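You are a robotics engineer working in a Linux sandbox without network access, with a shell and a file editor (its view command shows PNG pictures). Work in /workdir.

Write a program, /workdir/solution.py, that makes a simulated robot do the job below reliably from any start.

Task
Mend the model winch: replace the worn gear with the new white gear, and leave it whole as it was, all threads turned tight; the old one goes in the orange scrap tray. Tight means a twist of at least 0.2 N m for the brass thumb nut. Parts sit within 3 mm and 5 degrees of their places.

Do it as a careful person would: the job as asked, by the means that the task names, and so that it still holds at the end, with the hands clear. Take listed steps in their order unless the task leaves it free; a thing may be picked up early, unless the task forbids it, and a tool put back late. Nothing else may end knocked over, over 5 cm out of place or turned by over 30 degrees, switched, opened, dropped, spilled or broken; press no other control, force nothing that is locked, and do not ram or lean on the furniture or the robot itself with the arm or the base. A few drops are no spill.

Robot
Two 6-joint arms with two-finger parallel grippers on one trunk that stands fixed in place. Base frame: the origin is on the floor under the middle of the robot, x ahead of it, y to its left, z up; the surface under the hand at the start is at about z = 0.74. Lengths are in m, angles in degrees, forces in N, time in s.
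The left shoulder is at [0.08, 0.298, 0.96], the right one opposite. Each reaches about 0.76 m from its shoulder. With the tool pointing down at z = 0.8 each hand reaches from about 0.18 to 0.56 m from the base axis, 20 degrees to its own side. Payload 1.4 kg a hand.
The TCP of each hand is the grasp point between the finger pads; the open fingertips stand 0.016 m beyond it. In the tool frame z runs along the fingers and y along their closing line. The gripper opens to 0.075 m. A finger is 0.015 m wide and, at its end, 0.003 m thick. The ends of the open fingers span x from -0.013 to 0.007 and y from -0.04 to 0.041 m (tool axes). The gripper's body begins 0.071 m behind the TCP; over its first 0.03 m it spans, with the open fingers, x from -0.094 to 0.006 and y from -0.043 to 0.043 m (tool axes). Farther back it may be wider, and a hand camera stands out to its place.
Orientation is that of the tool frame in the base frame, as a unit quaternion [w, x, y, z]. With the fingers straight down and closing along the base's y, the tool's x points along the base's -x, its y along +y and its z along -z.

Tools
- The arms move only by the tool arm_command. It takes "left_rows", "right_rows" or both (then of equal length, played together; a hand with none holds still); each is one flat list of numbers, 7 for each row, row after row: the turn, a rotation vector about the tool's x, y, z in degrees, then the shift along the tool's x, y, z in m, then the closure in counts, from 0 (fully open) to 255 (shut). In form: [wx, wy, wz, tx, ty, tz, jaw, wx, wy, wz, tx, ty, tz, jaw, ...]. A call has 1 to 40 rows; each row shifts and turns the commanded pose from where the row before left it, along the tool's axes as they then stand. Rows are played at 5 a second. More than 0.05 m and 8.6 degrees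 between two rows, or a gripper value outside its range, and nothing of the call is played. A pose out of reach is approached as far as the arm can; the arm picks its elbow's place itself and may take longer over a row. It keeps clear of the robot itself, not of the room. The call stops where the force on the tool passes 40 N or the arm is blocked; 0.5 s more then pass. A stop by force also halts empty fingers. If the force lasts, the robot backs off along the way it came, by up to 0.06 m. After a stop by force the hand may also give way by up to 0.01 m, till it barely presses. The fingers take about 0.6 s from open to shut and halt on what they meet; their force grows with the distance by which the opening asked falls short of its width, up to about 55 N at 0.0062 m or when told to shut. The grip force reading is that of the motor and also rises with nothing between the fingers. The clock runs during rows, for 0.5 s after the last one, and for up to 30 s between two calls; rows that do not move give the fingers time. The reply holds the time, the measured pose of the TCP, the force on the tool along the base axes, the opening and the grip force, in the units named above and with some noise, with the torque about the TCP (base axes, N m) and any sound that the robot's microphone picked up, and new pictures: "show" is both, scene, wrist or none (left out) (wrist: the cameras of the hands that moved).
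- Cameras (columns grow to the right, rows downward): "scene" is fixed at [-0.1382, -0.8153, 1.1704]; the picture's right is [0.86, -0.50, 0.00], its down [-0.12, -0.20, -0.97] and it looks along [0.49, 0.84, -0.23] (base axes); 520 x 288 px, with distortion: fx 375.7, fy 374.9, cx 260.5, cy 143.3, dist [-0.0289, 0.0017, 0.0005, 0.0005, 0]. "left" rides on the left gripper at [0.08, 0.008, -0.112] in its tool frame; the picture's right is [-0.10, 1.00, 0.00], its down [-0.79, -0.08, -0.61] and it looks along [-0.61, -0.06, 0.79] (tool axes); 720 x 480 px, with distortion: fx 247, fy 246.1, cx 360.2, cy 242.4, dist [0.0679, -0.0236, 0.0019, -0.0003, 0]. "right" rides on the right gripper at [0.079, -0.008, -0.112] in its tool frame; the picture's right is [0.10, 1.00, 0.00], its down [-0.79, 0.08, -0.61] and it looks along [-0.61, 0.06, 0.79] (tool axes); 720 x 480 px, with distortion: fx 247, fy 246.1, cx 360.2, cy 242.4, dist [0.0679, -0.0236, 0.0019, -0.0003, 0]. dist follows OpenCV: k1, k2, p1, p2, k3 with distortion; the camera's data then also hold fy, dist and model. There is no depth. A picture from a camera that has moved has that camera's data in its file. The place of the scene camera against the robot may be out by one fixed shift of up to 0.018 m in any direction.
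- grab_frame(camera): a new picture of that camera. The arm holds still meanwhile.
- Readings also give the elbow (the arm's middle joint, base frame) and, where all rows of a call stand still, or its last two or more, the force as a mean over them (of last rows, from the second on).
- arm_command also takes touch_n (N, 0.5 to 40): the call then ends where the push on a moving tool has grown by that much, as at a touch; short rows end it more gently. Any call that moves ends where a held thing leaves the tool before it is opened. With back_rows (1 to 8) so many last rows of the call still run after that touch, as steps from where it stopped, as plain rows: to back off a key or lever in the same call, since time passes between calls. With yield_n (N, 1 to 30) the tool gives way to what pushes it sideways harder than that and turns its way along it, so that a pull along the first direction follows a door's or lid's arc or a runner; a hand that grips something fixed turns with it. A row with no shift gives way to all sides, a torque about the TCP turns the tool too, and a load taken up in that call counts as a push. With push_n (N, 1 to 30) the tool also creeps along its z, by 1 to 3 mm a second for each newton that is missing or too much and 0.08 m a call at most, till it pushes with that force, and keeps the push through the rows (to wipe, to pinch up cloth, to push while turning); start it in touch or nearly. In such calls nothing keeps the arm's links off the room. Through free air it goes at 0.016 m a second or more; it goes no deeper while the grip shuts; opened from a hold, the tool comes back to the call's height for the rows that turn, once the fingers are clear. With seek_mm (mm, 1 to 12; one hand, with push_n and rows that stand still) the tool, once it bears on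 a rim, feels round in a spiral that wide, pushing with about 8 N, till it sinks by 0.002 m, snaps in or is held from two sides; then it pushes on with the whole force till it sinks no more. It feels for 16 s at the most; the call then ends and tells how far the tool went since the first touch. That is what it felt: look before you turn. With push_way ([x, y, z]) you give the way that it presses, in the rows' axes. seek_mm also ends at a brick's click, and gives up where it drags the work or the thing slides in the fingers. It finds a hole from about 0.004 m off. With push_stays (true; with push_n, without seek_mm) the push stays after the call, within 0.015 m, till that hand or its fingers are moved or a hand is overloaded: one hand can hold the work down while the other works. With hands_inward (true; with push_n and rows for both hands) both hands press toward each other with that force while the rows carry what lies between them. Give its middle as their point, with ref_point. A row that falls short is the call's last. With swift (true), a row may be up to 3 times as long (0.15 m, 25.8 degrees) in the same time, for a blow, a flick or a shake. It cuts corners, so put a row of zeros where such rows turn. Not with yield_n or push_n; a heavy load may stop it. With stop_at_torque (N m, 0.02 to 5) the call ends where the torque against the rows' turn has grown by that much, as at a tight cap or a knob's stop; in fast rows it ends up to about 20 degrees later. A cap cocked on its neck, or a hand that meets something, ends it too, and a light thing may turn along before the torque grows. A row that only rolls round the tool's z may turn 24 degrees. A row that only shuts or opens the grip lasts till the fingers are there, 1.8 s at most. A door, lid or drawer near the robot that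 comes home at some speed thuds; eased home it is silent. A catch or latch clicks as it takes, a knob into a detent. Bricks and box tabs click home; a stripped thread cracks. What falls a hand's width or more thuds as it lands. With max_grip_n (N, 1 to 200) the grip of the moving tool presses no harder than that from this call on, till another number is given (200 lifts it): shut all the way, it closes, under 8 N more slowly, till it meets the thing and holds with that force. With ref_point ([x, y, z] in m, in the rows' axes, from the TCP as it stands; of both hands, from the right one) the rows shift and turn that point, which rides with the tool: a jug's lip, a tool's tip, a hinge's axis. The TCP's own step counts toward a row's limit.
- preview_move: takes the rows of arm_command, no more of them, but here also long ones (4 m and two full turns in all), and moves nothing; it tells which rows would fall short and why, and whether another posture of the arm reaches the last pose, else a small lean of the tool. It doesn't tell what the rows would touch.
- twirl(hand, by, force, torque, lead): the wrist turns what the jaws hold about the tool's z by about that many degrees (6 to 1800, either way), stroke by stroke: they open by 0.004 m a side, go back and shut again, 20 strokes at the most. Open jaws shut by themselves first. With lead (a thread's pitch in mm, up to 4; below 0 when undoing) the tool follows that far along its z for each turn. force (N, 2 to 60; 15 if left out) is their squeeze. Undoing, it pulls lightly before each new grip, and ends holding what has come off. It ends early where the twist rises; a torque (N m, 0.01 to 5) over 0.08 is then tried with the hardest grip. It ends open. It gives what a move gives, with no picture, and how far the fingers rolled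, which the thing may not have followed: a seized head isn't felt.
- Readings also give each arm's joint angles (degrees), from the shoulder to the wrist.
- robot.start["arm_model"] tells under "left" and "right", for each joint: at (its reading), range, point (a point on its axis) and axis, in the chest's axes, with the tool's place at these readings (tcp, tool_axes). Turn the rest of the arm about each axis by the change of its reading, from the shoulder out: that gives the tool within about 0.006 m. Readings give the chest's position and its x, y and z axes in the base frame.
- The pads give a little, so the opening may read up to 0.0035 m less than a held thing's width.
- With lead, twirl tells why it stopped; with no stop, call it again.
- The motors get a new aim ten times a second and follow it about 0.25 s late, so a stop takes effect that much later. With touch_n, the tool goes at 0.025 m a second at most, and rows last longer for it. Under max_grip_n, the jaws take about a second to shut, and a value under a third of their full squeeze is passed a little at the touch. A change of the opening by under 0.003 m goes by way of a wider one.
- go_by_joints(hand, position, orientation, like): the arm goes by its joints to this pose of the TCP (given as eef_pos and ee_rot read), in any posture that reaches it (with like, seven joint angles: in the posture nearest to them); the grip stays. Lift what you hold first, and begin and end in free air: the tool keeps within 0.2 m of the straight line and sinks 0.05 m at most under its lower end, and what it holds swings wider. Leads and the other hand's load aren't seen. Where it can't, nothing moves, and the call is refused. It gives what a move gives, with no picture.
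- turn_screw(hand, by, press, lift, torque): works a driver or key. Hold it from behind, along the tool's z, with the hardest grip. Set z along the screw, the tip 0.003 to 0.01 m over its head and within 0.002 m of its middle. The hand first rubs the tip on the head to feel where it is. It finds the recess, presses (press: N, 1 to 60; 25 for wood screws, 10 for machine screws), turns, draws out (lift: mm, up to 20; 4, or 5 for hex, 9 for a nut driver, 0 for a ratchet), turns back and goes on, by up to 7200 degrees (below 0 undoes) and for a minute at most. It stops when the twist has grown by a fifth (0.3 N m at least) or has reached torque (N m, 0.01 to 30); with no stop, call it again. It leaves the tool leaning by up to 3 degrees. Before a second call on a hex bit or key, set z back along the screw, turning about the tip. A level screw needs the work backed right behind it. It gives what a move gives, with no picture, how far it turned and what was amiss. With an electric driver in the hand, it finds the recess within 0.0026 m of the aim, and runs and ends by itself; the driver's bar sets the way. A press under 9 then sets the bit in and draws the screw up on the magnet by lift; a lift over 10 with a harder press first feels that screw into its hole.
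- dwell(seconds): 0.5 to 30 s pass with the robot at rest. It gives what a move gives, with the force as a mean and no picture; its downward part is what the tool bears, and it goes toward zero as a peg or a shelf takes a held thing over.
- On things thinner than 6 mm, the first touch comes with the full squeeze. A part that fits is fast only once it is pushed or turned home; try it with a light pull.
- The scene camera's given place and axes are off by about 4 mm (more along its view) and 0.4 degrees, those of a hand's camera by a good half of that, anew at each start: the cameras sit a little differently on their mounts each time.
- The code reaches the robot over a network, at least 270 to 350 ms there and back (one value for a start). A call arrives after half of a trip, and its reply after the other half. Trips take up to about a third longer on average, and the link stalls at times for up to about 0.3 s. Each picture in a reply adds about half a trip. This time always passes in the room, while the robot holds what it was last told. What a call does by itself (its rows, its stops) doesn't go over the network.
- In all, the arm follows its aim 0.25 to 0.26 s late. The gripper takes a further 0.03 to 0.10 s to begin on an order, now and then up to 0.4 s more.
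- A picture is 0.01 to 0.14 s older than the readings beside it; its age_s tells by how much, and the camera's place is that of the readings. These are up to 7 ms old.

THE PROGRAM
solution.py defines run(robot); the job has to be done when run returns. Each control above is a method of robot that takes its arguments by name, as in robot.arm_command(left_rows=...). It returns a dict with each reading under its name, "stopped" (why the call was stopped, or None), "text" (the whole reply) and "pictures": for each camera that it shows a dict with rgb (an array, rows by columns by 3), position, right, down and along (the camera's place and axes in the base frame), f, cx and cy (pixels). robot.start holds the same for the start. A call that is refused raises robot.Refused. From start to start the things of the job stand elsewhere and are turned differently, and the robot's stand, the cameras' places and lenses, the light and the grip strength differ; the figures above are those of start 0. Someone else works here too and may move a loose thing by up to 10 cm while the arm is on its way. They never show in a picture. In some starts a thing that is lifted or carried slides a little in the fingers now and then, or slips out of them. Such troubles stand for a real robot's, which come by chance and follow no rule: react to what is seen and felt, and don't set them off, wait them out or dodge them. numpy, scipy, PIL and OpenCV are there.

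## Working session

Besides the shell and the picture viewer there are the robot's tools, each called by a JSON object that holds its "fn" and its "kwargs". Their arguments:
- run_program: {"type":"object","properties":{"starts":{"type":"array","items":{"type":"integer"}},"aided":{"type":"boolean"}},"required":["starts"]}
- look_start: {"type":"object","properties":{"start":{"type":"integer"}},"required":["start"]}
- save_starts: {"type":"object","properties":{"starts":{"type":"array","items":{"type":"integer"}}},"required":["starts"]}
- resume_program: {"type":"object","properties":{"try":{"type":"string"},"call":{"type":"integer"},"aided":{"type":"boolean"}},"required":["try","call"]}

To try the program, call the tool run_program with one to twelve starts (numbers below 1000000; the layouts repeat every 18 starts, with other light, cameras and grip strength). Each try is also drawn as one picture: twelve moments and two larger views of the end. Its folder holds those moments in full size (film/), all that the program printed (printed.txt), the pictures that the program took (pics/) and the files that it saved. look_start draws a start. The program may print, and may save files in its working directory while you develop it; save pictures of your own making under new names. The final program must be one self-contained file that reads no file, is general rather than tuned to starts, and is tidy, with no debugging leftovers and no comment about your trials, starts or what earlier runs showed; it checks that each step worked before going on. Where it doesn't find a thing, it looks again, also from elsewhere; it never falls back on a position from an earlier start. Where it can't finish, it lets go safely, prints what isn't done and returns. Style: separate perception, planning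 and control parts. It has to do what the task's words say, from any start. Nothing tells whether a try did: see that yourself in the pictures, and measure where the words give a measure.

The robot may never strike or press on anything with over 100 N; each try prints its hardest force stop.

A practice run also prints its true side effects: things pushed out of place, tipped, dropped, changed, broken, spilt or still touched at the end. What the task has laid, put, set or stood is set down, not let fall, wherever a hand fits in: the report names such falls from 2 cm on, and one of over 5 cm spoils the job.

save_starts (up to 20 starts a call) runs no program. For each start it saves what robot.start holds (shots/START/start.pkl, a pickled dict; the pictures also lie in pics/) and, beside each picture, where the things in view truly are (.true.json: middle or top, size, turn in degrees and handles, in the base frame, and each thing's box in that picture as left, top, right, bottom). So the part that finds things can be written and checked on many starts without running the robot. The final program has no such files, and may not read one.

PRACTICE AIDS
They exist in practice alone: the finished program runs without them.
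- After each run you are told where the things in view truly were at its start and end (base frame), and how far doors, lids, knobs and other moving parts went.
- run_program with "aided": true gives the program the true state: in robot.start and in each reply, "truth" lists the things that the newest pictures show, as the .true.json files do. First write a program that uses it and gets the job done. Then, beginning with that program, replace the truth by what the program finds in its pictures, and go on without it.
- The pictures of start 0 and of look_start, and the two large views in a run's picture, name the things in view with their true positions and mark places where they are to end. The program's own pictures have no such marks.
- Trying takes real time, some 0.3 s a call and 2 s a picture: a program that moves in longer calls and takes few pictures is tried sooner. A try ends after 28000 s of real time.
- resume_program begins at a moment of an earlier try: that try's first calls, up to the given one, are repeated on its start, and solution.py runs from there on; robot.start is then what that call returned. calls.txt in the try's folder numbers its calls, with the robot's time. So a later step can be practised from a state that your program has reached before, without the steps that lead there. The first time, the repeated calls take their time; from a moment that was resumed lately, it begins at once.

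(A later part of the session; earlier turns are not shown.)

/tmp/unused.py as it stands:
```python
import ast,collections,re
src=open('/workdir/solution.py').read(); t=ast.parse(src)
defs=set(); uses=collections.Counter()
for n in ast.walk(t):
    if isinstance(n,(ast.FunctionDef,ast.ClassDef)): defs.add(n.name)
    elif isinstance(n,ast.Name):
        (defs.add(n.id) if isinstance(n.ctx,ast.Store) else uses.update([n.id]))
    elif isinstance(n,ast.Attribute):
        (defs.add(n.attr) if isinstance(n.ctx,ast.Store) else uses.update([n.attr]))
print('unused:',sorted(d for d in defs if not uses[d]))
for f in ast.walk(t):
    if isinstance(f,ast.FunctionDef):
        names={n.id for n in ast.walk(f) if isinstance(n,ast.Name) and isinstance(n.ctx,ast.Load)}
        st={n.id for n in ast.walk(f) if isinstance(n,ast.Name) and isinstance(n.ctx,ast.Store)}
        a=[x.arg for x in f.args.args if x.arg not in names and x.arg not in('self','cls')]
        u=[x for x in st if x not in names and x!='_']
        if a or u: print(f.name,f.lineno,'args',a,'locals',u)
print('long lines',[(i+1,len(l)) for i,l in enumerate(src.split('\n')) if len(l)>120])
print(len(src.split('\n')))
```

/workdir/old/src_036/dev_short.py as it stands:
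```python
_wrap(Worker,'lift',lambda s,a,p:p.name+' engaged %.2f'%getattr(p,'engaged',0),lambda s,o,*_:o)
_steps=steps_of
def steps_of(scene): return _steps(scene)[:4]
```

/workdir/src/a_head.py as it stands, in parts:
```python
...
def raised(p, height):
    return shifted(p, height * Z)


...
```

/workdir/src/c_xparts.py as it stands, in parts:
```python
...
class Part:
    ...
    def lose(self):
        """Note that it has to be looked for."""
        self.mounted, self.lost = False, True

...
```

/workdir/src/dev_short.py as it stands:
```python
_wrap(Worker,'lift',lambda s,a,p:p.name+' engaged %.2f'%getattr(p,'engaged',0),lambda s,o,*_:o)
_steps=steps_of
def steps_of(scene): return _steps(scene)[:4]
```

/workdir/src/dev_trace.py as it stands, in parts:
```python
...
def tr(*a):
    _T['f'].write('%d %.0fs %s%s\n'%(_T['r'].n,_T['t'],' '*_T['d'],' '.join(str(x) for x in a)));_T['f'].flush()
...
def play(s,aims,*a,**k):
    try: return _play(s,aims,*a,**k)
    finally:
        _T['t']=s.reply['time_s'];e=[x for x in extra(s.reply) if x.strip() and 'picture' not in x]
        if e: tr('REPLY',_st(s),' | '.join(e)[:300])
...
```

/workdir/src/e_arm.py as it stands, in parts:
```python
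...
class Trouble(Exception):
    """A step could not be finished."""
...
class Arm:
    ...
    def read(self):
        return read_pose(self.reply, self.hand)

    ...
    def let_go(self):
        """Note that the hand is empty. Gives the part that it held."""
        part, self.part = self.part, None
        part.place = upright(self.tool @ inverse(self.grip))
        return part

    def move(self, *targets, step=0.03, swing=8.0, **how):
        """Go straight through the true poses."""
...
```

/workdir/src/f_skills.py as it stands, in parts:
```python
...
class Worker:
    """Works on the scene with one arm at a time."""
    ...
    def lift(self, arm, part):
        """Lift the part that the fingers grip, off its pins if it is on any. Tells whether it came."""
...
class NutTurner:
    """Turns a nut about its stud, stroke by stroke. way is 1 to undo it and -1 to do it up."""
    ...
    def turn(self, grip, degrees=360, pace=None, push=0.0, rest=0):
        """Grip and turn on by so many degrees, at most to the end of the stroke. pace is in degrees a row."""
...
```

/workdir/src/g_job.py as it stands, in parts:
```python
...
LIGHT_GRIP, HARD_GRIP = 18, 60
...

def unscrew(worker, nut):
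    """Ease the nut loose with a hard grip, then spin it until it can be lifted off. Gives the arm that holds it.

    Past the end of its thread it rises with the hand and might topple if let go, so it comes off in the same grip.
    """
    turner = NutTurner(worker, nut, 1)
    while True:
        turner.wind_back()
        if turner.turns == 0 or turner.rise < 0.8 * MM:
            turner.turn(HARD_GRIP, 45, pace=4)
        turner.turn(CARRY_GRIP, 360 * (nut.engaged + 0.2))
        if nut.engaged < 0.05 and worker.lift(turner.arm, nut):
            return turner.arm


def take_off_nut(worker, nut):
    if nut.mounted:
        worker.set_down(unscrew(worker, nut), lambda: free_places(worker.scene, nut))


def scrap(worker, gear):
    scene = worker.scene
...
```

View /workdir/v/m16213.png

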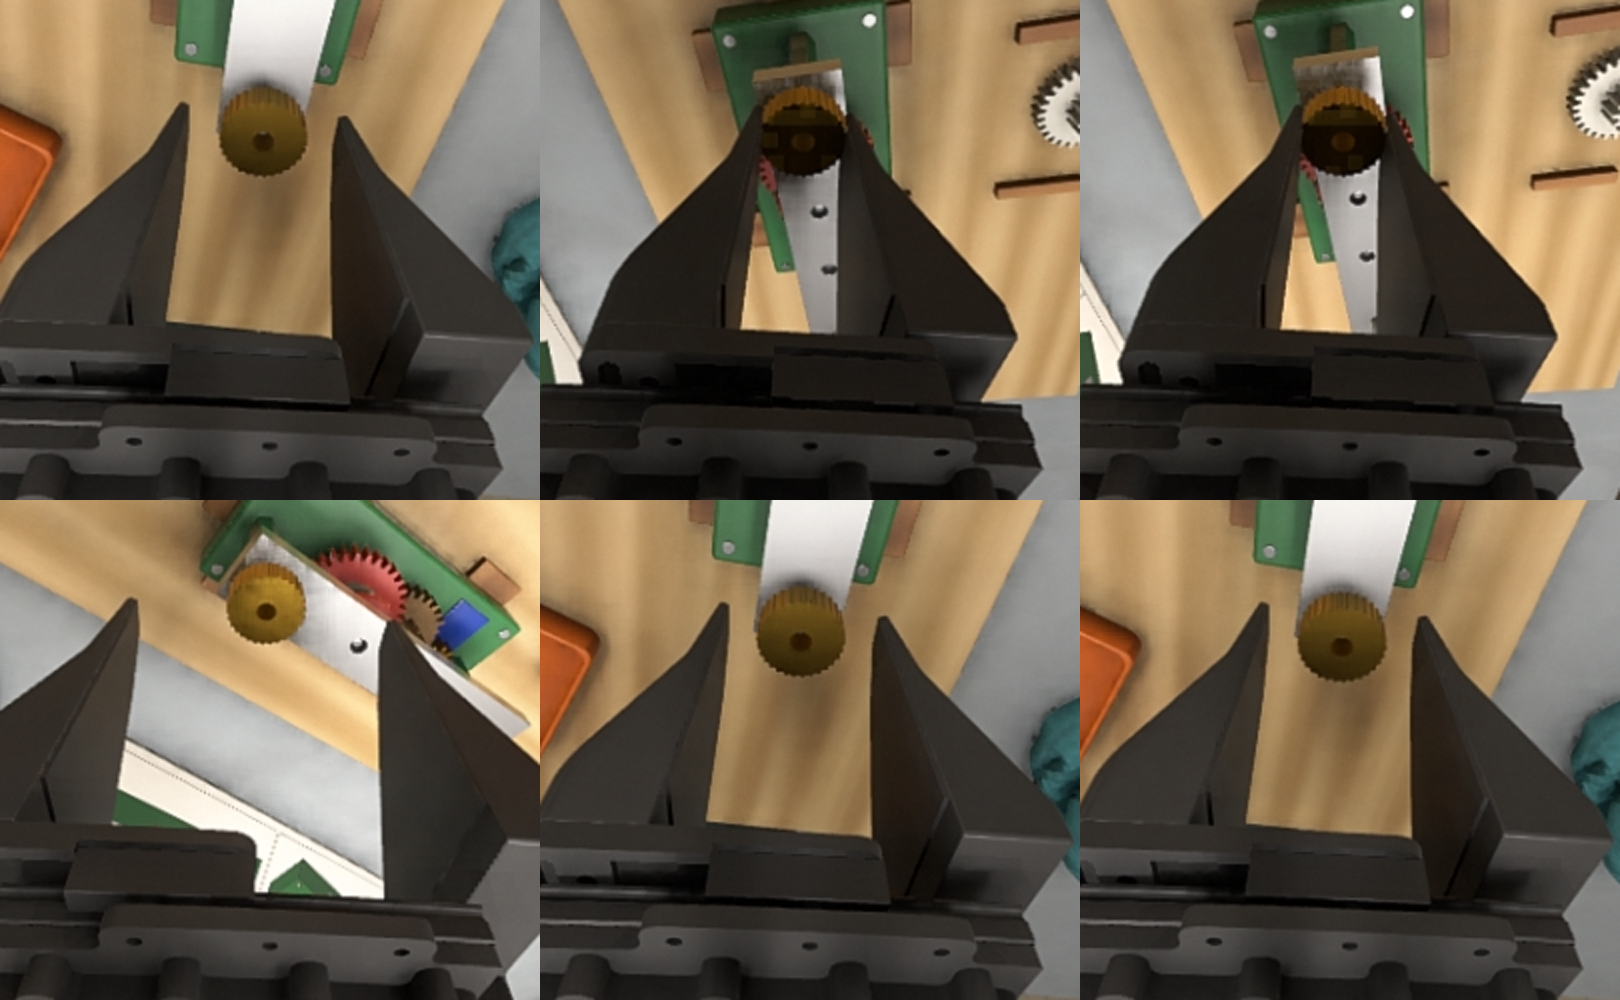

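```bash
cd /workdir && cat > solution.py <<'E'
import numpy as np
def st(r,tag):
    print(tag,np.round(np.array(r['right_eef_pos'])*1e3,1),'gap',r['right_finger_gap'],'grip',r['right_grip_force'],'F',r['right_ft_force'],'M',r['right_ft_torque'],r.get('stopped'),[l for l in r.get('text','').split('\n') if not l.startswith(('left','right','chest','time'))])
def nut(robot):
    print('   ',[(t['centre'],t['yaw'],t['tilt']) for t in robot.grab_frame(camera='right').get('truth',[]) if 'nut' in t['name'] and t['centre'][1]<0])
def run(robot):
    st(robot.start,'start'); nut(robot)
    st(robot.arm_command(right_rows=[0,0,0,0,0,0,255]*2,max_grip_n=30),'grip'); nut(robot)
    for i in range(4):
        st(robot.arm_command(right_rows=[0,0,0,0,0,-0.003,255]*2+[0,0,0,0,0,0,255]*2),'up'); nut(robot)
E
```

```text
(no output)
```

{"fn": "resume_program", "kwargs": {"try": "037_start16213", "call": 148, "aided": true}}

```text
start 16213: the program ran to its end; ended at 337 s after 11 calls; force stops 0; side effects: wn nut1 is still touched; picture: runs/044_start16213/film.png
truly, at the start (base frame, m): white gear middle [0.302, -0.021, 0.765], turned -62.0 degrees; winch drum middle [0.43, -0.031, 0.798], turned -90.0 degrees; bearing bar middle [0.43, -0.015, 0.823], turned -90.0 degrees; brass thumb nut middle [0.43, 0.047, 0.834], turned -90.0 degrees; brass thumb nut middle [0.43, -0.077, 0.834], turned -90.0 degrees; worn gear middle [0.43, 0.002, 0.789], turned -90.0 degrees; orange scrap tray top [0.288, -0.178, 0.757], turned 66.0 degrees; orange scrap tray middle [0.288, -0.178, 0.763], turned 66.0 degrees; winch housing middle [0.43, -0.015, 0.796], turned -90.0 degrees; winch repair board middle [0.39, -0.015, 0.75], turned -90.0 degrees; folded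 club t-shirt middle [0.39, -0.413, 0.771], turned -89.0 degrees; folded club t-shirt middle [0.398, -0.408, 0.75], turned -91.0 degrees; winch leaflet middle [0.726, 0.13, 0.873], turned -95.0 degrees; teal club t-shirt middle [0.704, -0.206, 0.775], its own corners (two of the hem, then the upper outer ends) [[0.73, -0.249, 0.741], [0.693, -0.21, 0.741], [0.729, -0.096, 0.741], [0.738, -0.177, 0.741]], the middle of its top edge [0.723, -0.183, 0.806], 16% lying open
truly, at the end (base frame, m): white gear middle [0.302, -0.021, 0.765], turned -62.0 degrees; winch drum middle [0.429, -0.032, 0.798], turned -90.0 degrees; bearing bar middle [0.429, -0.015, 0.823], turned -90.0 degrees; brass thumb nut middle [0.396, 0.114, 0.76], turned 5.0 degrees; brass thumb nut middle [0.428, -0.076, 0.858], turned -29.0 degrees; worn gear middle [0.429, 0.001, 0.789], turned -90.0 degrees; orange scrap tray top [0.288, -0.178, 0.757], turned 66.0 degrees; winch housing middle [0.43, -0.015, 0.796], turned -90.0 degrees; winch repair board middle [0.39, -0.015, 0.75], turned -90.0 degrees; orange scrap tray middle [0.288, -0.178, 0.763], turned 66.0 degrees; teal club t-shirt middle [0.704, -0.206, 0.775], its own corners (two of the hem, then the upper outer ends) [[0.73, -0.249, 0.741], [0.693, -0.21, 0.741], [0.729, -0.096, 0.741], [0.738, -0.177, 0.741]], the middle of its top edge [0.723, -0.183, 0.806], 16% lying open; folded club t-shirt middle [0.39, -0.413, 0.771], turned -89.0 degrees; folded club t-shirt middle [0.398, -0.408, 0.75], turned -91.0 degrees; winch leaflet middle [0.726, 0.13, 0.873], turned -95.0 degrees
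start [429.3 -74.2 852.1] gap 0.0447 grip 0.0 F [-0.7, -0.7, -0.4] M [0.0, 0.0, 0.02] None ['taken']
    [([0.43, -0.077, 0.84], -29.0, 0)]
grip [429.3 -74.9 852. ] gap 0.0249 grip 28.8 F [-1.7, -1.7, -0.5] M [0.04, -0.04, 0.01] None []
    [([0.43, -0.077, 0.84], -29.0, 0)]
up [428.7 -74.4 851.9] gap 0.0249 grip 27.4 F [0.0, -0.6, -0.1] M [0.03, -0.02, 0.03] None []
    [([0.43, -0.077, 0.841], -29.0, 0)]
up [428.4 -74.4 857.6] gap 0.0249 grip 27.8 F [0.0, -0.3, -1.8] M [0.02, -0.03, 0.04] None []
    [([0.429, -0.077, 0.846], -29.0, 1)]
up [428.  -73.3 864.2] gap 0.0249 grip 28.4 F [-0.7, -0.4, -1.8] M [-0.01, 0.02, -0.03] None []
    [([0.428, -0.076, 0.852], -29.0, 1)]
up [427.8 -73.5 869.5] gap 0.0249 grip 27.6 F [1.0, 0.2, -1.1] M [0.03, -0.02, -0.01] None []
    [([0.428, -0.076, 0.858], -29.0, 1)]
```

```bash
cd /workdir && cat /tmp/ed.py && cat > /tmp/e1.py <<'E'
exec(open('/tmp/ed.py').read())
between_ = None
s=open('/workdir/src/g_job.py').read()
a=s.index('def unscrew'); b=s.index('def take_off_nut')
s=s[:a]+'''def unscrew(worker, nut):
    """Ease the nut loose with a hard grip, then spin it until it can be lifted off. Gives the arm that holds it.

    Past the end of its thread it rises with the hand and might topple if let go, so it comes off in the same grip.
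    One that stands high to begin with may only rest on its stud, so it is pulled at before it is turned.
    """
    turner = NutTurner(worker, nut, 1)
    while True:
        turner.wind_back()
        if turner.turns == 0 and nut.engaged < THREAD_TURNS / 2:
            turner.turn(CARRY_GRIP, 0)
            if worker.lift(turner.arm, nut):
                return turner.arm
        if turner.turns == 0 or turner.rise < 0.8 * MM:
            turner.turn(HARD_GRIP, 45, pace=4)
        turner.turn(CARRY_GRIP, 360 * (nut.engaged + 0.2))
        if nut.engaged < 0.05 and worker.lift(turner.arm, nut):
            return turner.arm


'''+s[b:]
open('/workdir/src/g_job.py','w').write(s)
E
python3 /tmp/e1.py; diff old/src_036/g_job.py src/g_job.py; cat mk.sh
cat > src/dev_drop.py <<'E'

# test aid: first nut is dropped back on its stud once it is free; second nut is interrupted while still on its thread
_D=set()
_co=Worker.comes_off
def comes_off(s,arm):
    ok=_co(s,arm)
    if ok and arm.part is s.scene.nuts[0] and 'a' not in _D:
        _D.add('a');p=arm.part;tr('INJECT drop')
        arm.play([],gap=p.opening,rest=2);p.lose();arm.let_go()
        arm.move(raised(arm.tool,15*MM))
        raise Trouble('injected drop')
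    return ok
Worker.comes_off=comes_off
_wb=NutTurner.wind_back
def wind_back(s):
    _wb(s)
    if s.nut is s.worker.scene.nuts[1] and s.nut.engaged<1.5 and 'b' not in _D:
        _D.add('b');tr('INJECT halt');s.nut.lose();raise Trouble('injected halt')
NutTurner.wind_back=wind_back
E
./mk.sh dev_trace.py dev_short.py dev_drop.py && python3 -c "import ast;ast.parse(open('solution.py').read())" && tail -5 solution.py
```

```text
def sub(f,a,b,n=1):
    f='/workdir/src/'+f;s=open(f).read();assert s.count(a)>=1,(f,a);open(f,'w').write(s.replace(a,b) if n==0 else s.replace(a,b,n))
def between(f,a,b,new):
    f='/workdir/src/'+f;s=open(f).read();i=s.index(a);j=s.index(b,i+1) if b else len(s);open(f,'w').write(s[:i]+new+s[j:])
23a24
>     One that stands high to begin with may only rest on its stud, so it is pulled at before it is turned.
27a29,32
>         if turner.turns == 0 and nut.engaged < THREAD_TURNS / 2:
>             turner.turn(CARRY_GRIP, 0)
>             if worker.lift(turner.arm, nut):
>                 return turner.arm
#!/bin/bash
cd /workdir/src; cat [a-g]_*.py ${1:+dev_log.py $@} > ../solution.py
def wind_back(s):
    _wb(s)
    if s.nut is s.worker.scene.nuts[1] and s.nut.engaged<1.5 and 'b' not in _D:
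        _D.add('b');tr('INJECT halt');s.nut.lose();raise Trouble('injected halt')
NutTurner.wind_back=wind_back
```

{"fn": "run_program", "kwargs": {"starts": [16213,4,7]}}

```text
start 16213: the program ran to its end; ended at 374 s after 162 calls; force stops 0; side effects: none; picture: runs/045_start16213/film.png
truly, at the start (base frame, m): white gear middle [0.302, -0.021, 0.765], turned -62.0 degrees; winch drum middle [0.43, -0.031, 0.798], turned -90.0 degrees; bearing bar middle [0.43, -0.015, 0.823], turned -90.0 degrees; brass thumb nut middle [0.43, 0.047, 0.834], turned -90.0 degrees; brass thumb nut middle [0.43, -0.077, 0.834], turned -90.0 degrees; worn gear middle [0.43, 0.002, 0.789], turned -90.0 degrees; orange scrap tray top [0.288, -0.178, 0.757], turned 66.0 degrees; orange scrap tray middle [0.288, -0.178, 0.763], turned 66.0 degrees; winch housing middle [0.43, -0.015, 0.796], turned -90.0 degrees; winch repair board middle [0.39, -0.015, 0.75], turned -90.0 degrees; folded club t-shirt middle [0.39, -0.413, 0.771], turned -89.0 degrees; folded club t-shirt middle [0.398, -0.408, 0.75], turned -91.0 degrees; winch leaflet middle [0.726, 0.13, 0.873], turned -95.0 degrees; teal club t-shirt middle [0.704, -0.206, 0.775], its own corners (two of the hem, then the upper outer ends) [[0.73, -0.249, 0.741], [0.693, -0.21, 0.741], [0.729, -0.096, 0.741], [0.738, -0.177, 0.741]], the middle of its top edge [0.723, -0.183, 0.806], 16% lying open
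truly, at the end (base frame, m): white gear middle [0.302, -0.021, 0.765], turned -62.0 degrees; winch drum middle [0.43, -0.032, 0.798], turned -90.0 degrees; bearing bar middle [0.431, -0.015, 0.823], turned -90.0 degrees; brass thumb nut middle [0.396, 0.115, 0.76], turned 162.0 degrees; brass thumb nut middle [0.386, -0.15, 0.76], turned -102.0 degrees; worn gear middle [0.43, 0.001, 0.789], turned -90.0 degrees; orange scrap tray top [0.288, -0.178, 0.757], turned 66.0 degrees; folded club t-shirt middle [0.39, -0.413, 0.771], turned -89.0 degrees; folded club t-shirt middle [0.398, -0.408, 0.75], turned -91.0 degrees; orange scrap tray middle [0.288, -0.178, 0.763], turned 66.0 degrees
TROUBLE 60 injected drop
Once more, as injected drop.
Once more, as injected halt.
Done: the winch is whole, with the white gear in it, and the worn gear lies in the tray.
calls 162 robot time 373.7 real 494 cpu 13

start 4: the program ran to its end; ended at 544 s after 251 calls; force stops 0; side effects: none; picture: runs/045_start4/film.png
truly, at the start (base frame, m): white gear middle [0.443, 0.06, 0.765], turned -81.0 degrees; winch drum middle [0.53, 0.119, 0.798], turned -90.0 degrees; bearing bar middle [0.53, 0.135, 0.823], turned -90.0 degrees; brass thumb nut middle [0.53, 0.197, 0.834], turned -90.0 degrees; brass thumb nut middle [0.53, 0.073, 0.834], turned -90.0 degrees; worn gear middle [0.53, 0.152, 0.789], turned -90.0 degrees; orange scrap tray top [0.545, -0.065, 0.757], turned -90.0 degrees; winch repair board middle [0.49, 0.135, 0.75], turned -90.0 degrees; winch housing middle [0.53, 0.135, 0.796], turned -90.0 degrees; folded club t-shirt middle [0.49, -0.263, 0.771], turned -89.0 degrees; orange scrap tray middle [0.545, -0.065, 0.763], turned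 -90.0 degrees; folded club t-shirt middle [0.498, -0.258, 0.75], turned -91.0 degrees
truly, at the end (base frame, m): white gear middle [0.443, 0.06, 0.765], turned -81.0 degrees; winch drum middle [0.53, 0.119, 0.798], turned -90.0 degrees; bearing bar middle [0.53, 0.135, 0.823], turned -90.0 degrees; brass thumb nut middle [0.495, 0.264, 0.76], turned 76.0 degrees; brass thumb nut middle [0.463, 0.001, 0.76], turned -85.0 degrees; worn gear middle [0.53, 0.152, 0.789], turned -90.0 degrees; orange scrap tray top [0.545, -0.065, 0.757], turned -90.0 degrees; folded club t-shirt middle [0.49, -0.263, 0.771], turned -89.0 degrees; folded club t-shirt middle [0.498, -0.258, 0.75], turned -91.0 degrees
TROUBLE 93 injected drop
Once more, as injected drop.
Once more, as injected halt.
Done: the winch is whole, with the white gear in it, and the worn gear lies in the tray.
calls 251 robot time 544.3 real 803 cpu 15

start 7: the program ran to its end; ended at 512 s after 218 calls; force stops 0; side effects: none; picture: runs/045_start7/film.png
truly, at the start (base frame, m): white gear middle [0.428, 0.189, 0.765], turned 44.0 degrees; winch drum middle [0.53, 0.169, 0.798], turned -90.0 degrees; bearing bar middle [0.53, 0.185, 0.823], turned -90.0 degrees; brass thumb nut middle [0.53, 0.247, 0.834], turned -90.0 degrees; brass thumb nut middle [0.53, 0.123, 0.834], turned -90.0 degrees; worn gear middle [0.53, 0.202, 0.789], turned -90.0 degrees; orange scrap tray top [0.441, 0.003, 0.757], turned -153.0 degrees; orange scrap tray middle [0.441, 0.003, 0.763], turned -153.0 degrees; winch repair board middle [0.49, 0.185, 0.75], turned -90.0 degrees; winch housing middle [0.53, 0.185, 0.796], turned -90.0 degrees; folded club t-shirt middle [0.49, -0.213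, 0.771], turned -89.0 degrees; folded club t-shirt middle [0.498, -0.208, 0.75], turned -91.0 degrees
truly, at the end (base frame, m): white gear middle [0.428, 0.189, 0.765], turned 44.0 degrees; winch drum middle [0.53, 0.169, 0.798], turned -90.0 degrees; bearing bar middle [0.53, 0.185, 0.823], turned -90.0 degrees; brass thumb nut middle [0.495, 0.315, 0.76], turned 161.0 degrees; brass thumb nut middle [0.422, 0.091, 0.76], turned -64.0 degrees; worn gear middle [0.529, 0.202, 0.789], turned -90.0 degrees; orange scrap tray top [0.441, 0.003, 0.757], turned -153.0 degrees; folded club t-shirt middle [0.49, -0.213, 0.771], turned -89.0 degrees; folded club t-shirt middle [0.498, -0.208, 0.75], turned -91.0 degrees; winch repair board middle [0.49, 0.185, 0.75], turned -90.0 degrees
TROUBLE 65 injected drop
Once more, as injected drop.
Once more, as injected halt.
Done: the winch is whole, with the white gear in it, and the worn gear lies in the tray.
calls 218 robot time 512.1 real 726 cpu 14
```

```bash
cd /workdir; ./mk.sh; for s in 16213 4 7; do echo == $s; grep -n "INJECT\|lift\|STEP\|TROUBLE\|REPLY\|= turn" runs/045_start$s/trace.txt | awk '/INJECT/{p=14} p>0{print; p--}' | cut -c1-170; done
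```

```text
== 16213
69:58 150s  INJECT drop
70:60 153s  TROUBLE injected drop
87:69 170s = turn (30, 0) turns 0.00 rise 6.0 l (0.1 63.1 98.6) y-150 t0 gap 25.1 F[0.6, 0.4, -0.1] M0.00
88:69 170s lift first thumb nut engaged 0.00
93:74 176s = lift True
107:83 196s STEP 3 take_off_nut second thumb nut
120:96 221s = turn (60, 45) turns 0.12 rise 0.6 r (-2.0 -61.3 93.6) y-41 t0 gap 24.6 F[-3.6, -0.1, 0.1] M-0.04
121:97 224s = turn (30, np.float64(2187.0)) turns 0.64 rise 1.2 r (1.1 -61.9 96.0) y144 t0 gap 24.9 F[-0.3, -0.3, 1.1] M-0.07
125:100 232s = turn (60, 45) turns 0.76 rise 0.9 r (-3.3 -59.6 94.9) y-41 t0 gap 24.4 F[-0.7, 0.7, -1.2] M-0.02
126:101 236s = turn (30, np.float64(1957.0)) turns 1.28 rise 1.4 r (-0.4 -61.7 97.1) y144 t0 gap 24.6 F[1.8, 2.1, 2.6] M-0.05
130:104 245s = turn (30, np.float64(1771.9999999999998)) turns 1.92 rise 2.1 r (-0.2 -61.7 97.8) y144 t0 gap 24.9 F[1.5, 0.6, 0.2] M-0.04
134:109 256s = turn (30, np.float64(1541.9999999999995)) turns 2.56 rise 2.8 r (-0.2 -60.3 100.6) y145 t0 gap 24.5 F[2.7, 2.9, 2.1] M0.01
138:112 266s = turn (30, np.float64(1311.9999999999995)) turns 3.19 rise 3.5 r (0.1 -61.9 99.3) y144 t0 gap 24.6 F[1.0, 1.7, 2.3] M-0.09
142:115 275s = turn (30, np.float64(1081.9999999999998)) turns 3.83 rise 4.1 r (-0.0 -60.9 100.4) y145 t0 gap 24.6 F[2.5, 1.8, 1.2] M-0.01
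154:129 304s INJECT halt
171:138 324s = turn (30, 0) turns 0.00 rise 5.7 r (0.1 -60.4 99.2) y-85 t0 gap 24.9 F[-2.2, -1.5, 1.6] M0.02
172:138 324s lift second thumb nut engaged 0.89
176:141 329s = lift False
177:142 332s = turn (60, 45) turns 0.12 rise 5.1 r (0.9 -61.6 99.9) y-41 t0 gap 24.3 F[3.9, 1.7, 0.9] M-0.06
178:143 336s = turn (30, np.float64(346.99999999999966)) turns 0.64 rise 5.6 r (2.6 -62.1 101.6) y145 t0 gap 24.9 F[1.6, 2.7, 1.4] M-0.06
182:146 344s = turn (30, np.float64(161.9999999999997)) turns 1.09 rise 6.0 r (-0.2 -61.8 102.2) y76 t0 gap 25.1 F[4.1, 2.8, 1.6] M0.03
183:146 344s lift second thumb nut engaged 0.00
188:150 349s = lift True
== 4
89:91 226s  INJECT drop
90:93 229s  TROUBLE injected drop
107:103 246s = turn (30, 0) turns 0.00 rise 6.0 l (-0.7 68.0 98.2) y-90 t16 gap 24.8 F[0.0, 1.3, 1.1] M-0.01
108:103 246s lift first thumb nut engaged 0.00
113:108 252s = lift True
126:118 269s STEP 3 take_off_nut second thumb nut
139:131 291s = turn (60, 45) turns 0.12 rise 0.9 l (-5.2 -54.9 92.0) y-41 t32 gap 24.8 F[-0.7, 0.3, -0.6] M-0.05
140:132 294s = turn (30, np.float64(2187.0)) turns 0.35 rise 1.1 l (-5.1 -63.0 95.8) y40 t32 gap 25.0 F[-2.1, 4.1, -0.6] M0.00
144:139 307s = turn (30, np.float64(2107.0)) turns 0.69 rise 1.4 l (-6.0 -64.3 96.4) y40 t32 gap 25.0 F[-3.0, 3.5, 0.2] M-0.02
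148:143 318s = turn (30, np.float64(1982.0)) turns 1.04 rise 1.9 l (-5.9 -63.7 96.7) y40 t32 gap 24.8 F[-3.5, 2.2, -0.5] M-0.03
152:149 330s = turn (30, np.float64(1857.0)) turns 1.39 rise 2.1 l (-4.9 -63.8 99.1) y41 t32 gap 24.2 F[-5.1, 4.8, 1.0] M-0.06
156:153 340s = turn (30, np.float64(1732.0)) turns 1.74 rise 2.4 l (-5.2 -63.9 96.3) y40 t32 gap 24.8 F[-1.5, 3.0, 0.7] M0.03
160:158 352s = turn (30, np.float64(1607.0)) turns 2.08 rise 2.7 l (-6.9 -64.5 95.0) y40 t32 gap 24.8 F[-3.8, 4.5, -0.3] M-0.05
164:164 364s = turn (30, np.float64(1481.9999999999998)) turns 2.43 rise 3.2 l (-5.6 -63.6 98.5) y40 t32 gap 24.7 F[-3.5, 4.1, -0.2] M-0.05
192:198 437s INJECT halt
209:210 456s = turn (30, 0) turns 0.00 rise 5.1 l (-1.2 -53.1 98.5) y-85 t32 gap 25.4 F[0.3, 0.1, 0.8] M0.03
210:210 456s lift second thumb nut engaged 1.49
215:214 464s = lift False
216:215 467s = turn (60, 45) turns 0.12 rise 4.7 l (-6.3 -56.1 96.6) y-41 t32 gap 25.0 F[2.8, -1.8, 0.3] M-0.10
217:216 470s = turn (30, np.float64(561.9999999999995)) turns 0.33 rise 4.9 l (-7.0 -63.5 99.9) y35 t32 gap 25.0 F[-2.9, 4.2, 0.7] M-0.04
221:221 481s = turn (30, np.float64(486.99999999999955)) turns 0.67 rise 5.7 l (-7.0 -63.5 99.9) y35 t32 gap 25.2 F[-3.7, 3.9, -0.4] M-0.02
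225:225 491s = turn (30, np.float64(366.9999999999996)) turns 1.00 rise 6.0 l (-6.6 -63.3 103.5) y35 t32 gap 24.7 F[-5.2, 3.0, -0.2] M-0.02
229:230 502s = turn (30, np.float64(246.9999999999996)) turns 1.33 rise 6.0 l (-8.1 -64.3 101.2) y35 t32 gap 24.9 F[-1.7, 2.5, -0.1] M-0.01
233:234 513s = turn (30, np.float64(126.9999999999996)) turns 1.67 rise 6.0 l (-7.2 -64.2 103.4) y35 t32 gap 24.4 F[-4.6, 3.7, 0.7] M0.00
234:234 513s lift second thumb nut engaged 0.00
239:238 518s = lift True
== 7
71:63 183s  INJECT drop
72:65 186s  TROUBLE injected drop
89:76 207s = turn (30, 0) turns 0.00 rise 6.0 l (0.7 63.8 98.2) y-120 t8 gap 24.6 F[0.6, 0.2, 0.5] M-0.02
90:76 207s lift first thumb nut engaged 0.00
96:81 215s = lift True
113:94 240s STEP 3 take_off_nut second thumb nut
124:103 262s = turn (60, 45) turns 0.12 rise 0.7 l (-3.0 -57.7 94.9) y-51 t25 gap 24.6 F[-2.1, 0.0, 0.8] M-0.11
125:104 266s = turn (30, np.float64(2187.0)) turns 0.42 rise 1.0 l (-3.0 -63.6 97.3) y55 t24 gap 25.1 F[3.4, -1.1, 2.4] M0.01
129:109 276s = turn (60, 45) turns 0.54 rise 0.8 l (-2.3 -56.2 94.1) y-50 t25 gap 25.0 F[0.5, -1.4, 0.8] M-0.04
130:110 280s = turn (30, np.float64(2037.0)) turns 0.83 rise 1.0 l (-3.5 -65.8 96.1) y55 t24 gap 24.9 F[4.6, -2.4, 0.8] M-0.03
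134:118 296s = turn (30, np.float64(1931.9999999999998)) turns 1.25 rise 1.6 l (-3.9 -65.8 98.4) y55 t24 gap 24.7 F[-2.0, 1.4, 0.5] M-0.03
138:123 308s = turn (30, np.float64(1781.9999999999998)) turns 1.67 rise 2.0 l (-3.4 -65.6 97.0) y55 t24 gap 24.9 F[-2.0, 1.8, -0.9] M-0.02
142:127 320s = turn (30, np.float64(1631.9999999999995)) turns 2.08 rise 2.4 l (-4.2 -65.9 96.3) y55 t24 gap 24.8 F[-2.1, 1.2, 0.0] M-0.05
146:134 335s = turn (30, np.float64(1481.9999999999995)) turns 2.50 rise 2.8 l (-3.7 -66.2 96.1) y55 t24 gap 24.8 F[-2.9, 1.8, 0.5] M-0.03
172:165 405s INJECT halt
191:181 431s = turn (30, 0) turns 0.00 rise 5.3 l (1.9 -51.6 100.3) y-100 t24 gap 24.7 F[-4.6, 1.3, 0.3] M0.02
192:181 431s lift second thumb nut engaged 1.42
197:185 439s = lift False
198:186 442s = turn (60, 45) turns 0.12 rise 4.0 l (-2.8 -54.9 99.8) y-55 t24 gap 24.5 F[-0.2, 0.1, 2.1] M-0.03
199:187 446s = turn (30, np.float64(536.9999999999998)) turns 0.43 rise 4.3 l (-5.2 -67.0 101.2) y55 t24 gap 24.5 F[-4.1, 1.8, -0.5] M-0.06
203:191 458s = turn (30, np.float64(426.9999999999998)) turns 0.86 rise 6.0 l (-4.4 -65.9 101.9) y55 t24 gap 24.6 F[-5.2, 2.5, 0.7] M-0.04
207:196 470s = turn (30, np.float64(271.9999999999998)) turns 1.29 rise 6.0 l (-3.6 -65.0 102.0) y55 t23 gap 25.5 F[2.8, -1.1, 1.8] M-0.07
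211:201 482s = turn (30, np.float64(116.99999999999976)) turns 1.62 rise 6.0 l (-6.2 -62.7 99.8) y17 t23 gap 25.1 F[-2.7, 1.6, -0.7] M-0.03
212:201 482s lift second thumb nut engaged 0.00
217:207 489s = lift True
```

```bash
cd /workdir && sed -n 60,162p src/d_plan.py; cat runs/037_start18001/printed.txt; ls runs/037_start18001/film; tail -3 runs/037_start18001/calls.txt
```

```text
EASY_TILTS = (0, 8, 16, 24, 32)
TILTS = (*EASY_TILTS, 40)
YAWS = np.arange(0, 360, 10)


def gripper_points(gap):
    """Points on the fingers, the gripper's body and the camera, in the tool frame."""
    points = []
    for z in np.arange(16, -61, -4):
        back = np.interp(-z, [-16, 50], [-7, -94])
        thick = np.interp(-z, [-16, 8, 16, 45, 60], [2.5, 7, 10, 21, 25])
        points += [(x, side * (gap / MM / 2 + y), z) for x in np.linspace(back, 7, int((7 - back) / 7) + 2)
                   for y in np.linspace(0, thick, int(thick / 8) + 2) for side in (-1, 1)]
    body = grid(np.linspace(-94, 7, 14), np.linspace(-50, 50, 14), [-62])
    camera = grid(np.linspace(55, 110, 6), np.linspace(-30, 30, 7), [-90])
    return np.vstack([points, body, camera]) * MM


def pinch_pose(point, yaw, tilt):
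    """The tool with its fingertips no lower than the point, leaning back by tilt about their closing line."""
    rotation = turn(Z, yaw) @ turn(Y, -tilt) @ POINTING_DOWN
    return pose(point + 7 * MM * np.sin(np.radians(tilt)) * Z - rotation @ PINCH, rotation)


def grips_on(part, tilt):
    """The tool's poses in the frame of a part that it grips."""
    return [pinch_pose(hold * Y + part.tip_height * Z, yaw, tilt)
            for hold in part.holds for yaw in ([90] if part.round else [90, 270])]


def holding(part, place, grip, like):
    """The tool's pose that holds a part at a place; turned like the given pose if the part is round."""
    tool = place @ grip
    return turned_about(tool, place[:3, 3], Z, yaw_of(like @ inverse(tool))) if part.round else tool


def above(tool, solids, load=None):
    """The tool raised, where need be, so that fingertips and load (points in its frame) pass over the solids."""
    points = apply(tool, FINGERTIPS if load is None else np.vstack([FINGERTIPS, load]))
    lift = (np.clip(off_board(points), 45 * MM, 120 * MM) - points[:, 2]).max()
    for solid in solids:
        level = np.c_[points[:, :2], np.full(len(points), solid.top)]
        beyond = np.maximum(solid.distance(level) - 40 * MM, 0)
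        lift = max(lift, (solid.top + 14 * MM - beyond - points[:, 2]).max())
    return raised(tool, max(lift, 0))


def load_points(part, grip):
    return apply(inverse(grip), np.vstack([solid.corners() for solid in part.solids()]))


def best_stance(arm, scene, part, place, grip, turns):
    """The cost and the tool's pose for holding the part at a place, turned by one of turns; or (inf, None)."""
    solids = scene.obstacles(without=part)
    tools = [place @ pose(rotation=turn(Z, angle)) @ grip for angle in turns]
    lift = (above(tools[0], solids, load_points(part, grip)) - tools[0])[2, 3]
    angles, strain = arm.postures(tools + [raised(tool, lift) for tool in tools])
    costs = strain.reshape(2, -1).max(0) + 0.002 * np.abs(angles[:len(tools), -1])
    points = np.vstack([gripper_points(gap) for gap in (part.width, part.opening)])
    best = np.inf, None
    for k in np.argsort(costs):
        if costs[k] >= best[0]:
            break
        shape = apply(tools[k], points)
        lowest = shape[:, 2].min()
        room = min([solid.distance(shape).min() for solid in solids if solid.top > lowest + 1 * MM] + [1])
        beyond_board = max(0, shape[:, 0].max() - BOARD_CENTRE[0] - BOARD_HALF[0])
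        cost = costs[k] + 2 * max(0, 1 - room / (12 * MM)) ** 2 + (beyond_board / (60 * MM)) ** 2
        if room > 3 * MM and cost < best[0]:
            best = cost, tools[k]
    return best


def plan_release(arm, scene, part, grip, places):
    """The cost, the place and the tool's pose for the best of the places, which come in order of liking."""
    best = np.inf, None, None
    for rank, place in enumerate(places):
        if 0.15 * rank < best[0]:
            cost, tool = best_stance(arm, scene, part, place, grip, YAWS if part.round else [0])
            if cost + 0.15 * rank < best[0]:
                best = cost + 0.15 * rank, place, tool
    return best


def plan_grip(arms, scene, part, places, tilts=TILTS):
    """The arm and the tool's pose for taking the part so that it can go to one of the places; or None."""
    best, choice = np.inf, None
    for tilt in tilts:
        for arm in arms:
            for grip in grips_on(part, tilt):
                off_centre = abs(apply(grip, PINCH)[1]) / (4 * MM)
                effort = (tilt / 25) ** 2 + off_centre + (0.3 if arm.parked else 0)
                if effort >= best:
                    continue
                cost, tool = best_stance(arm, scene, part, part.place, grip, YAWS if part.round else [0])
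                if effort + cost < best:
                    cost += effort + plan_release(arm, scene, part, grip, places)[0]
                    if cost < best:
                        best, choice = cost, (arm, tool)
    return choice


def plan_strokes(arms, nut_place):
Once more, as the place of the white gear is out of reach.
The first thumb nut is down and tight, at a twist of 0.40 N m.
The second thumb nut is down and tight, at a twist of 0.47 N m.
Done: the winch is whole, with the white gear in it, and the worn gear lies in the tray.
00_0s.png
01_39s.png
02_81s.png
03_127s.png
04_188s.png
05_281s.png
06_436s.png
07_600s.png
08_783s.png
09_915s.png
10_1076s.png
11_1214s.png
582 1205.8 s arm_command
583 1207.2 s arm_command
584 1213.8 s arm_command
```

View /workdir/runs/037_start18001/film.png

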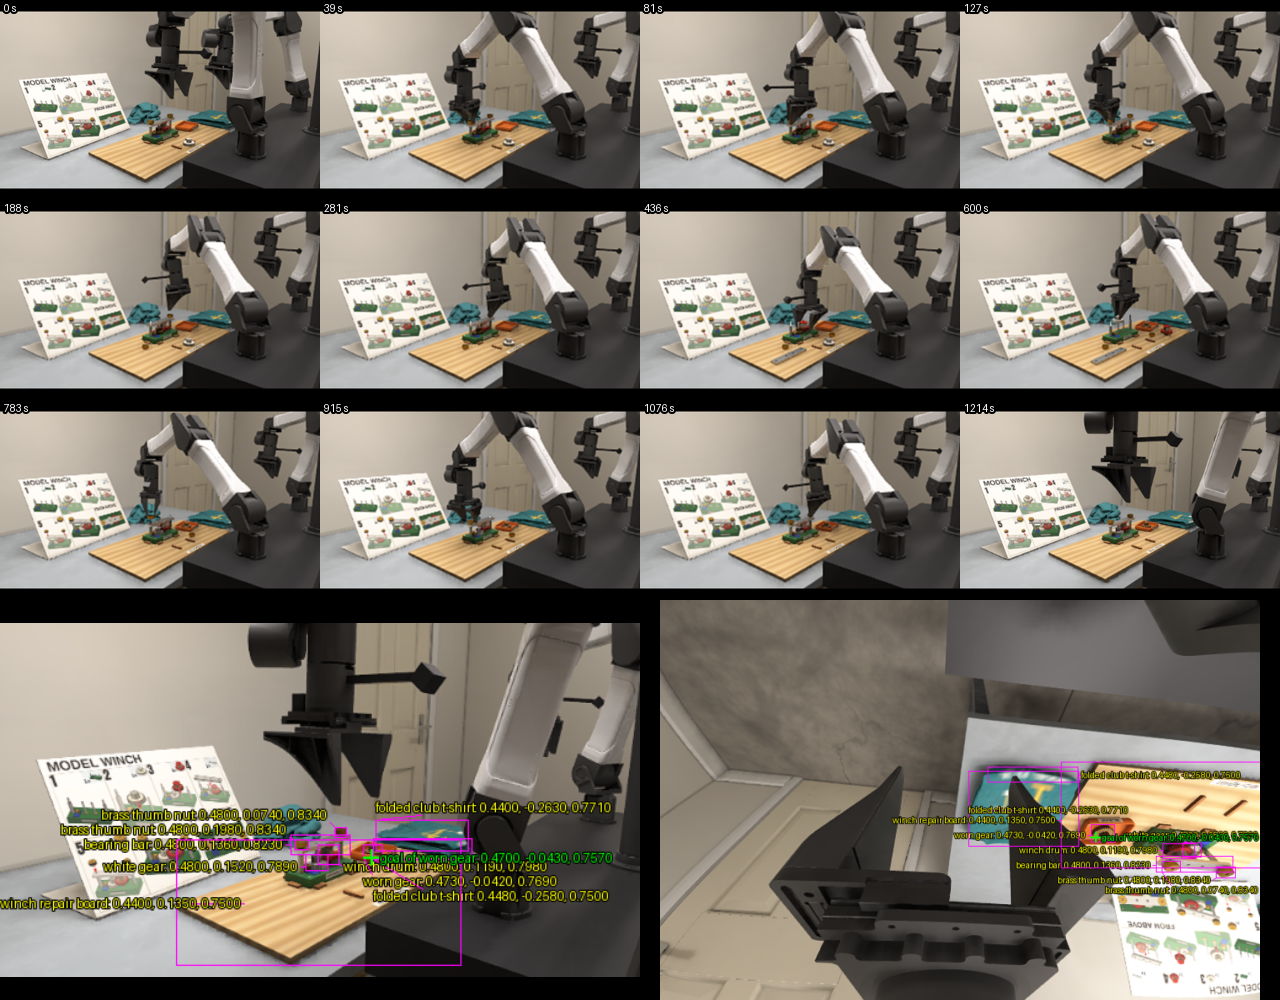

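```bash
cd /workdir && ./mk.sh && python3 /tmp/unused.py; grep -n "open(\|pickle\|truth\|inject\|INJECT" solution.py | head; wc -l solution.py; cp solution.py old/solution_046.py; rm -rf old/src_046; cp -r src old/src_046
```

```text
unused: ['_', '__init__']
likeness 584 args ['light'] locals []
long lines []
1844
1843 solution.py
```

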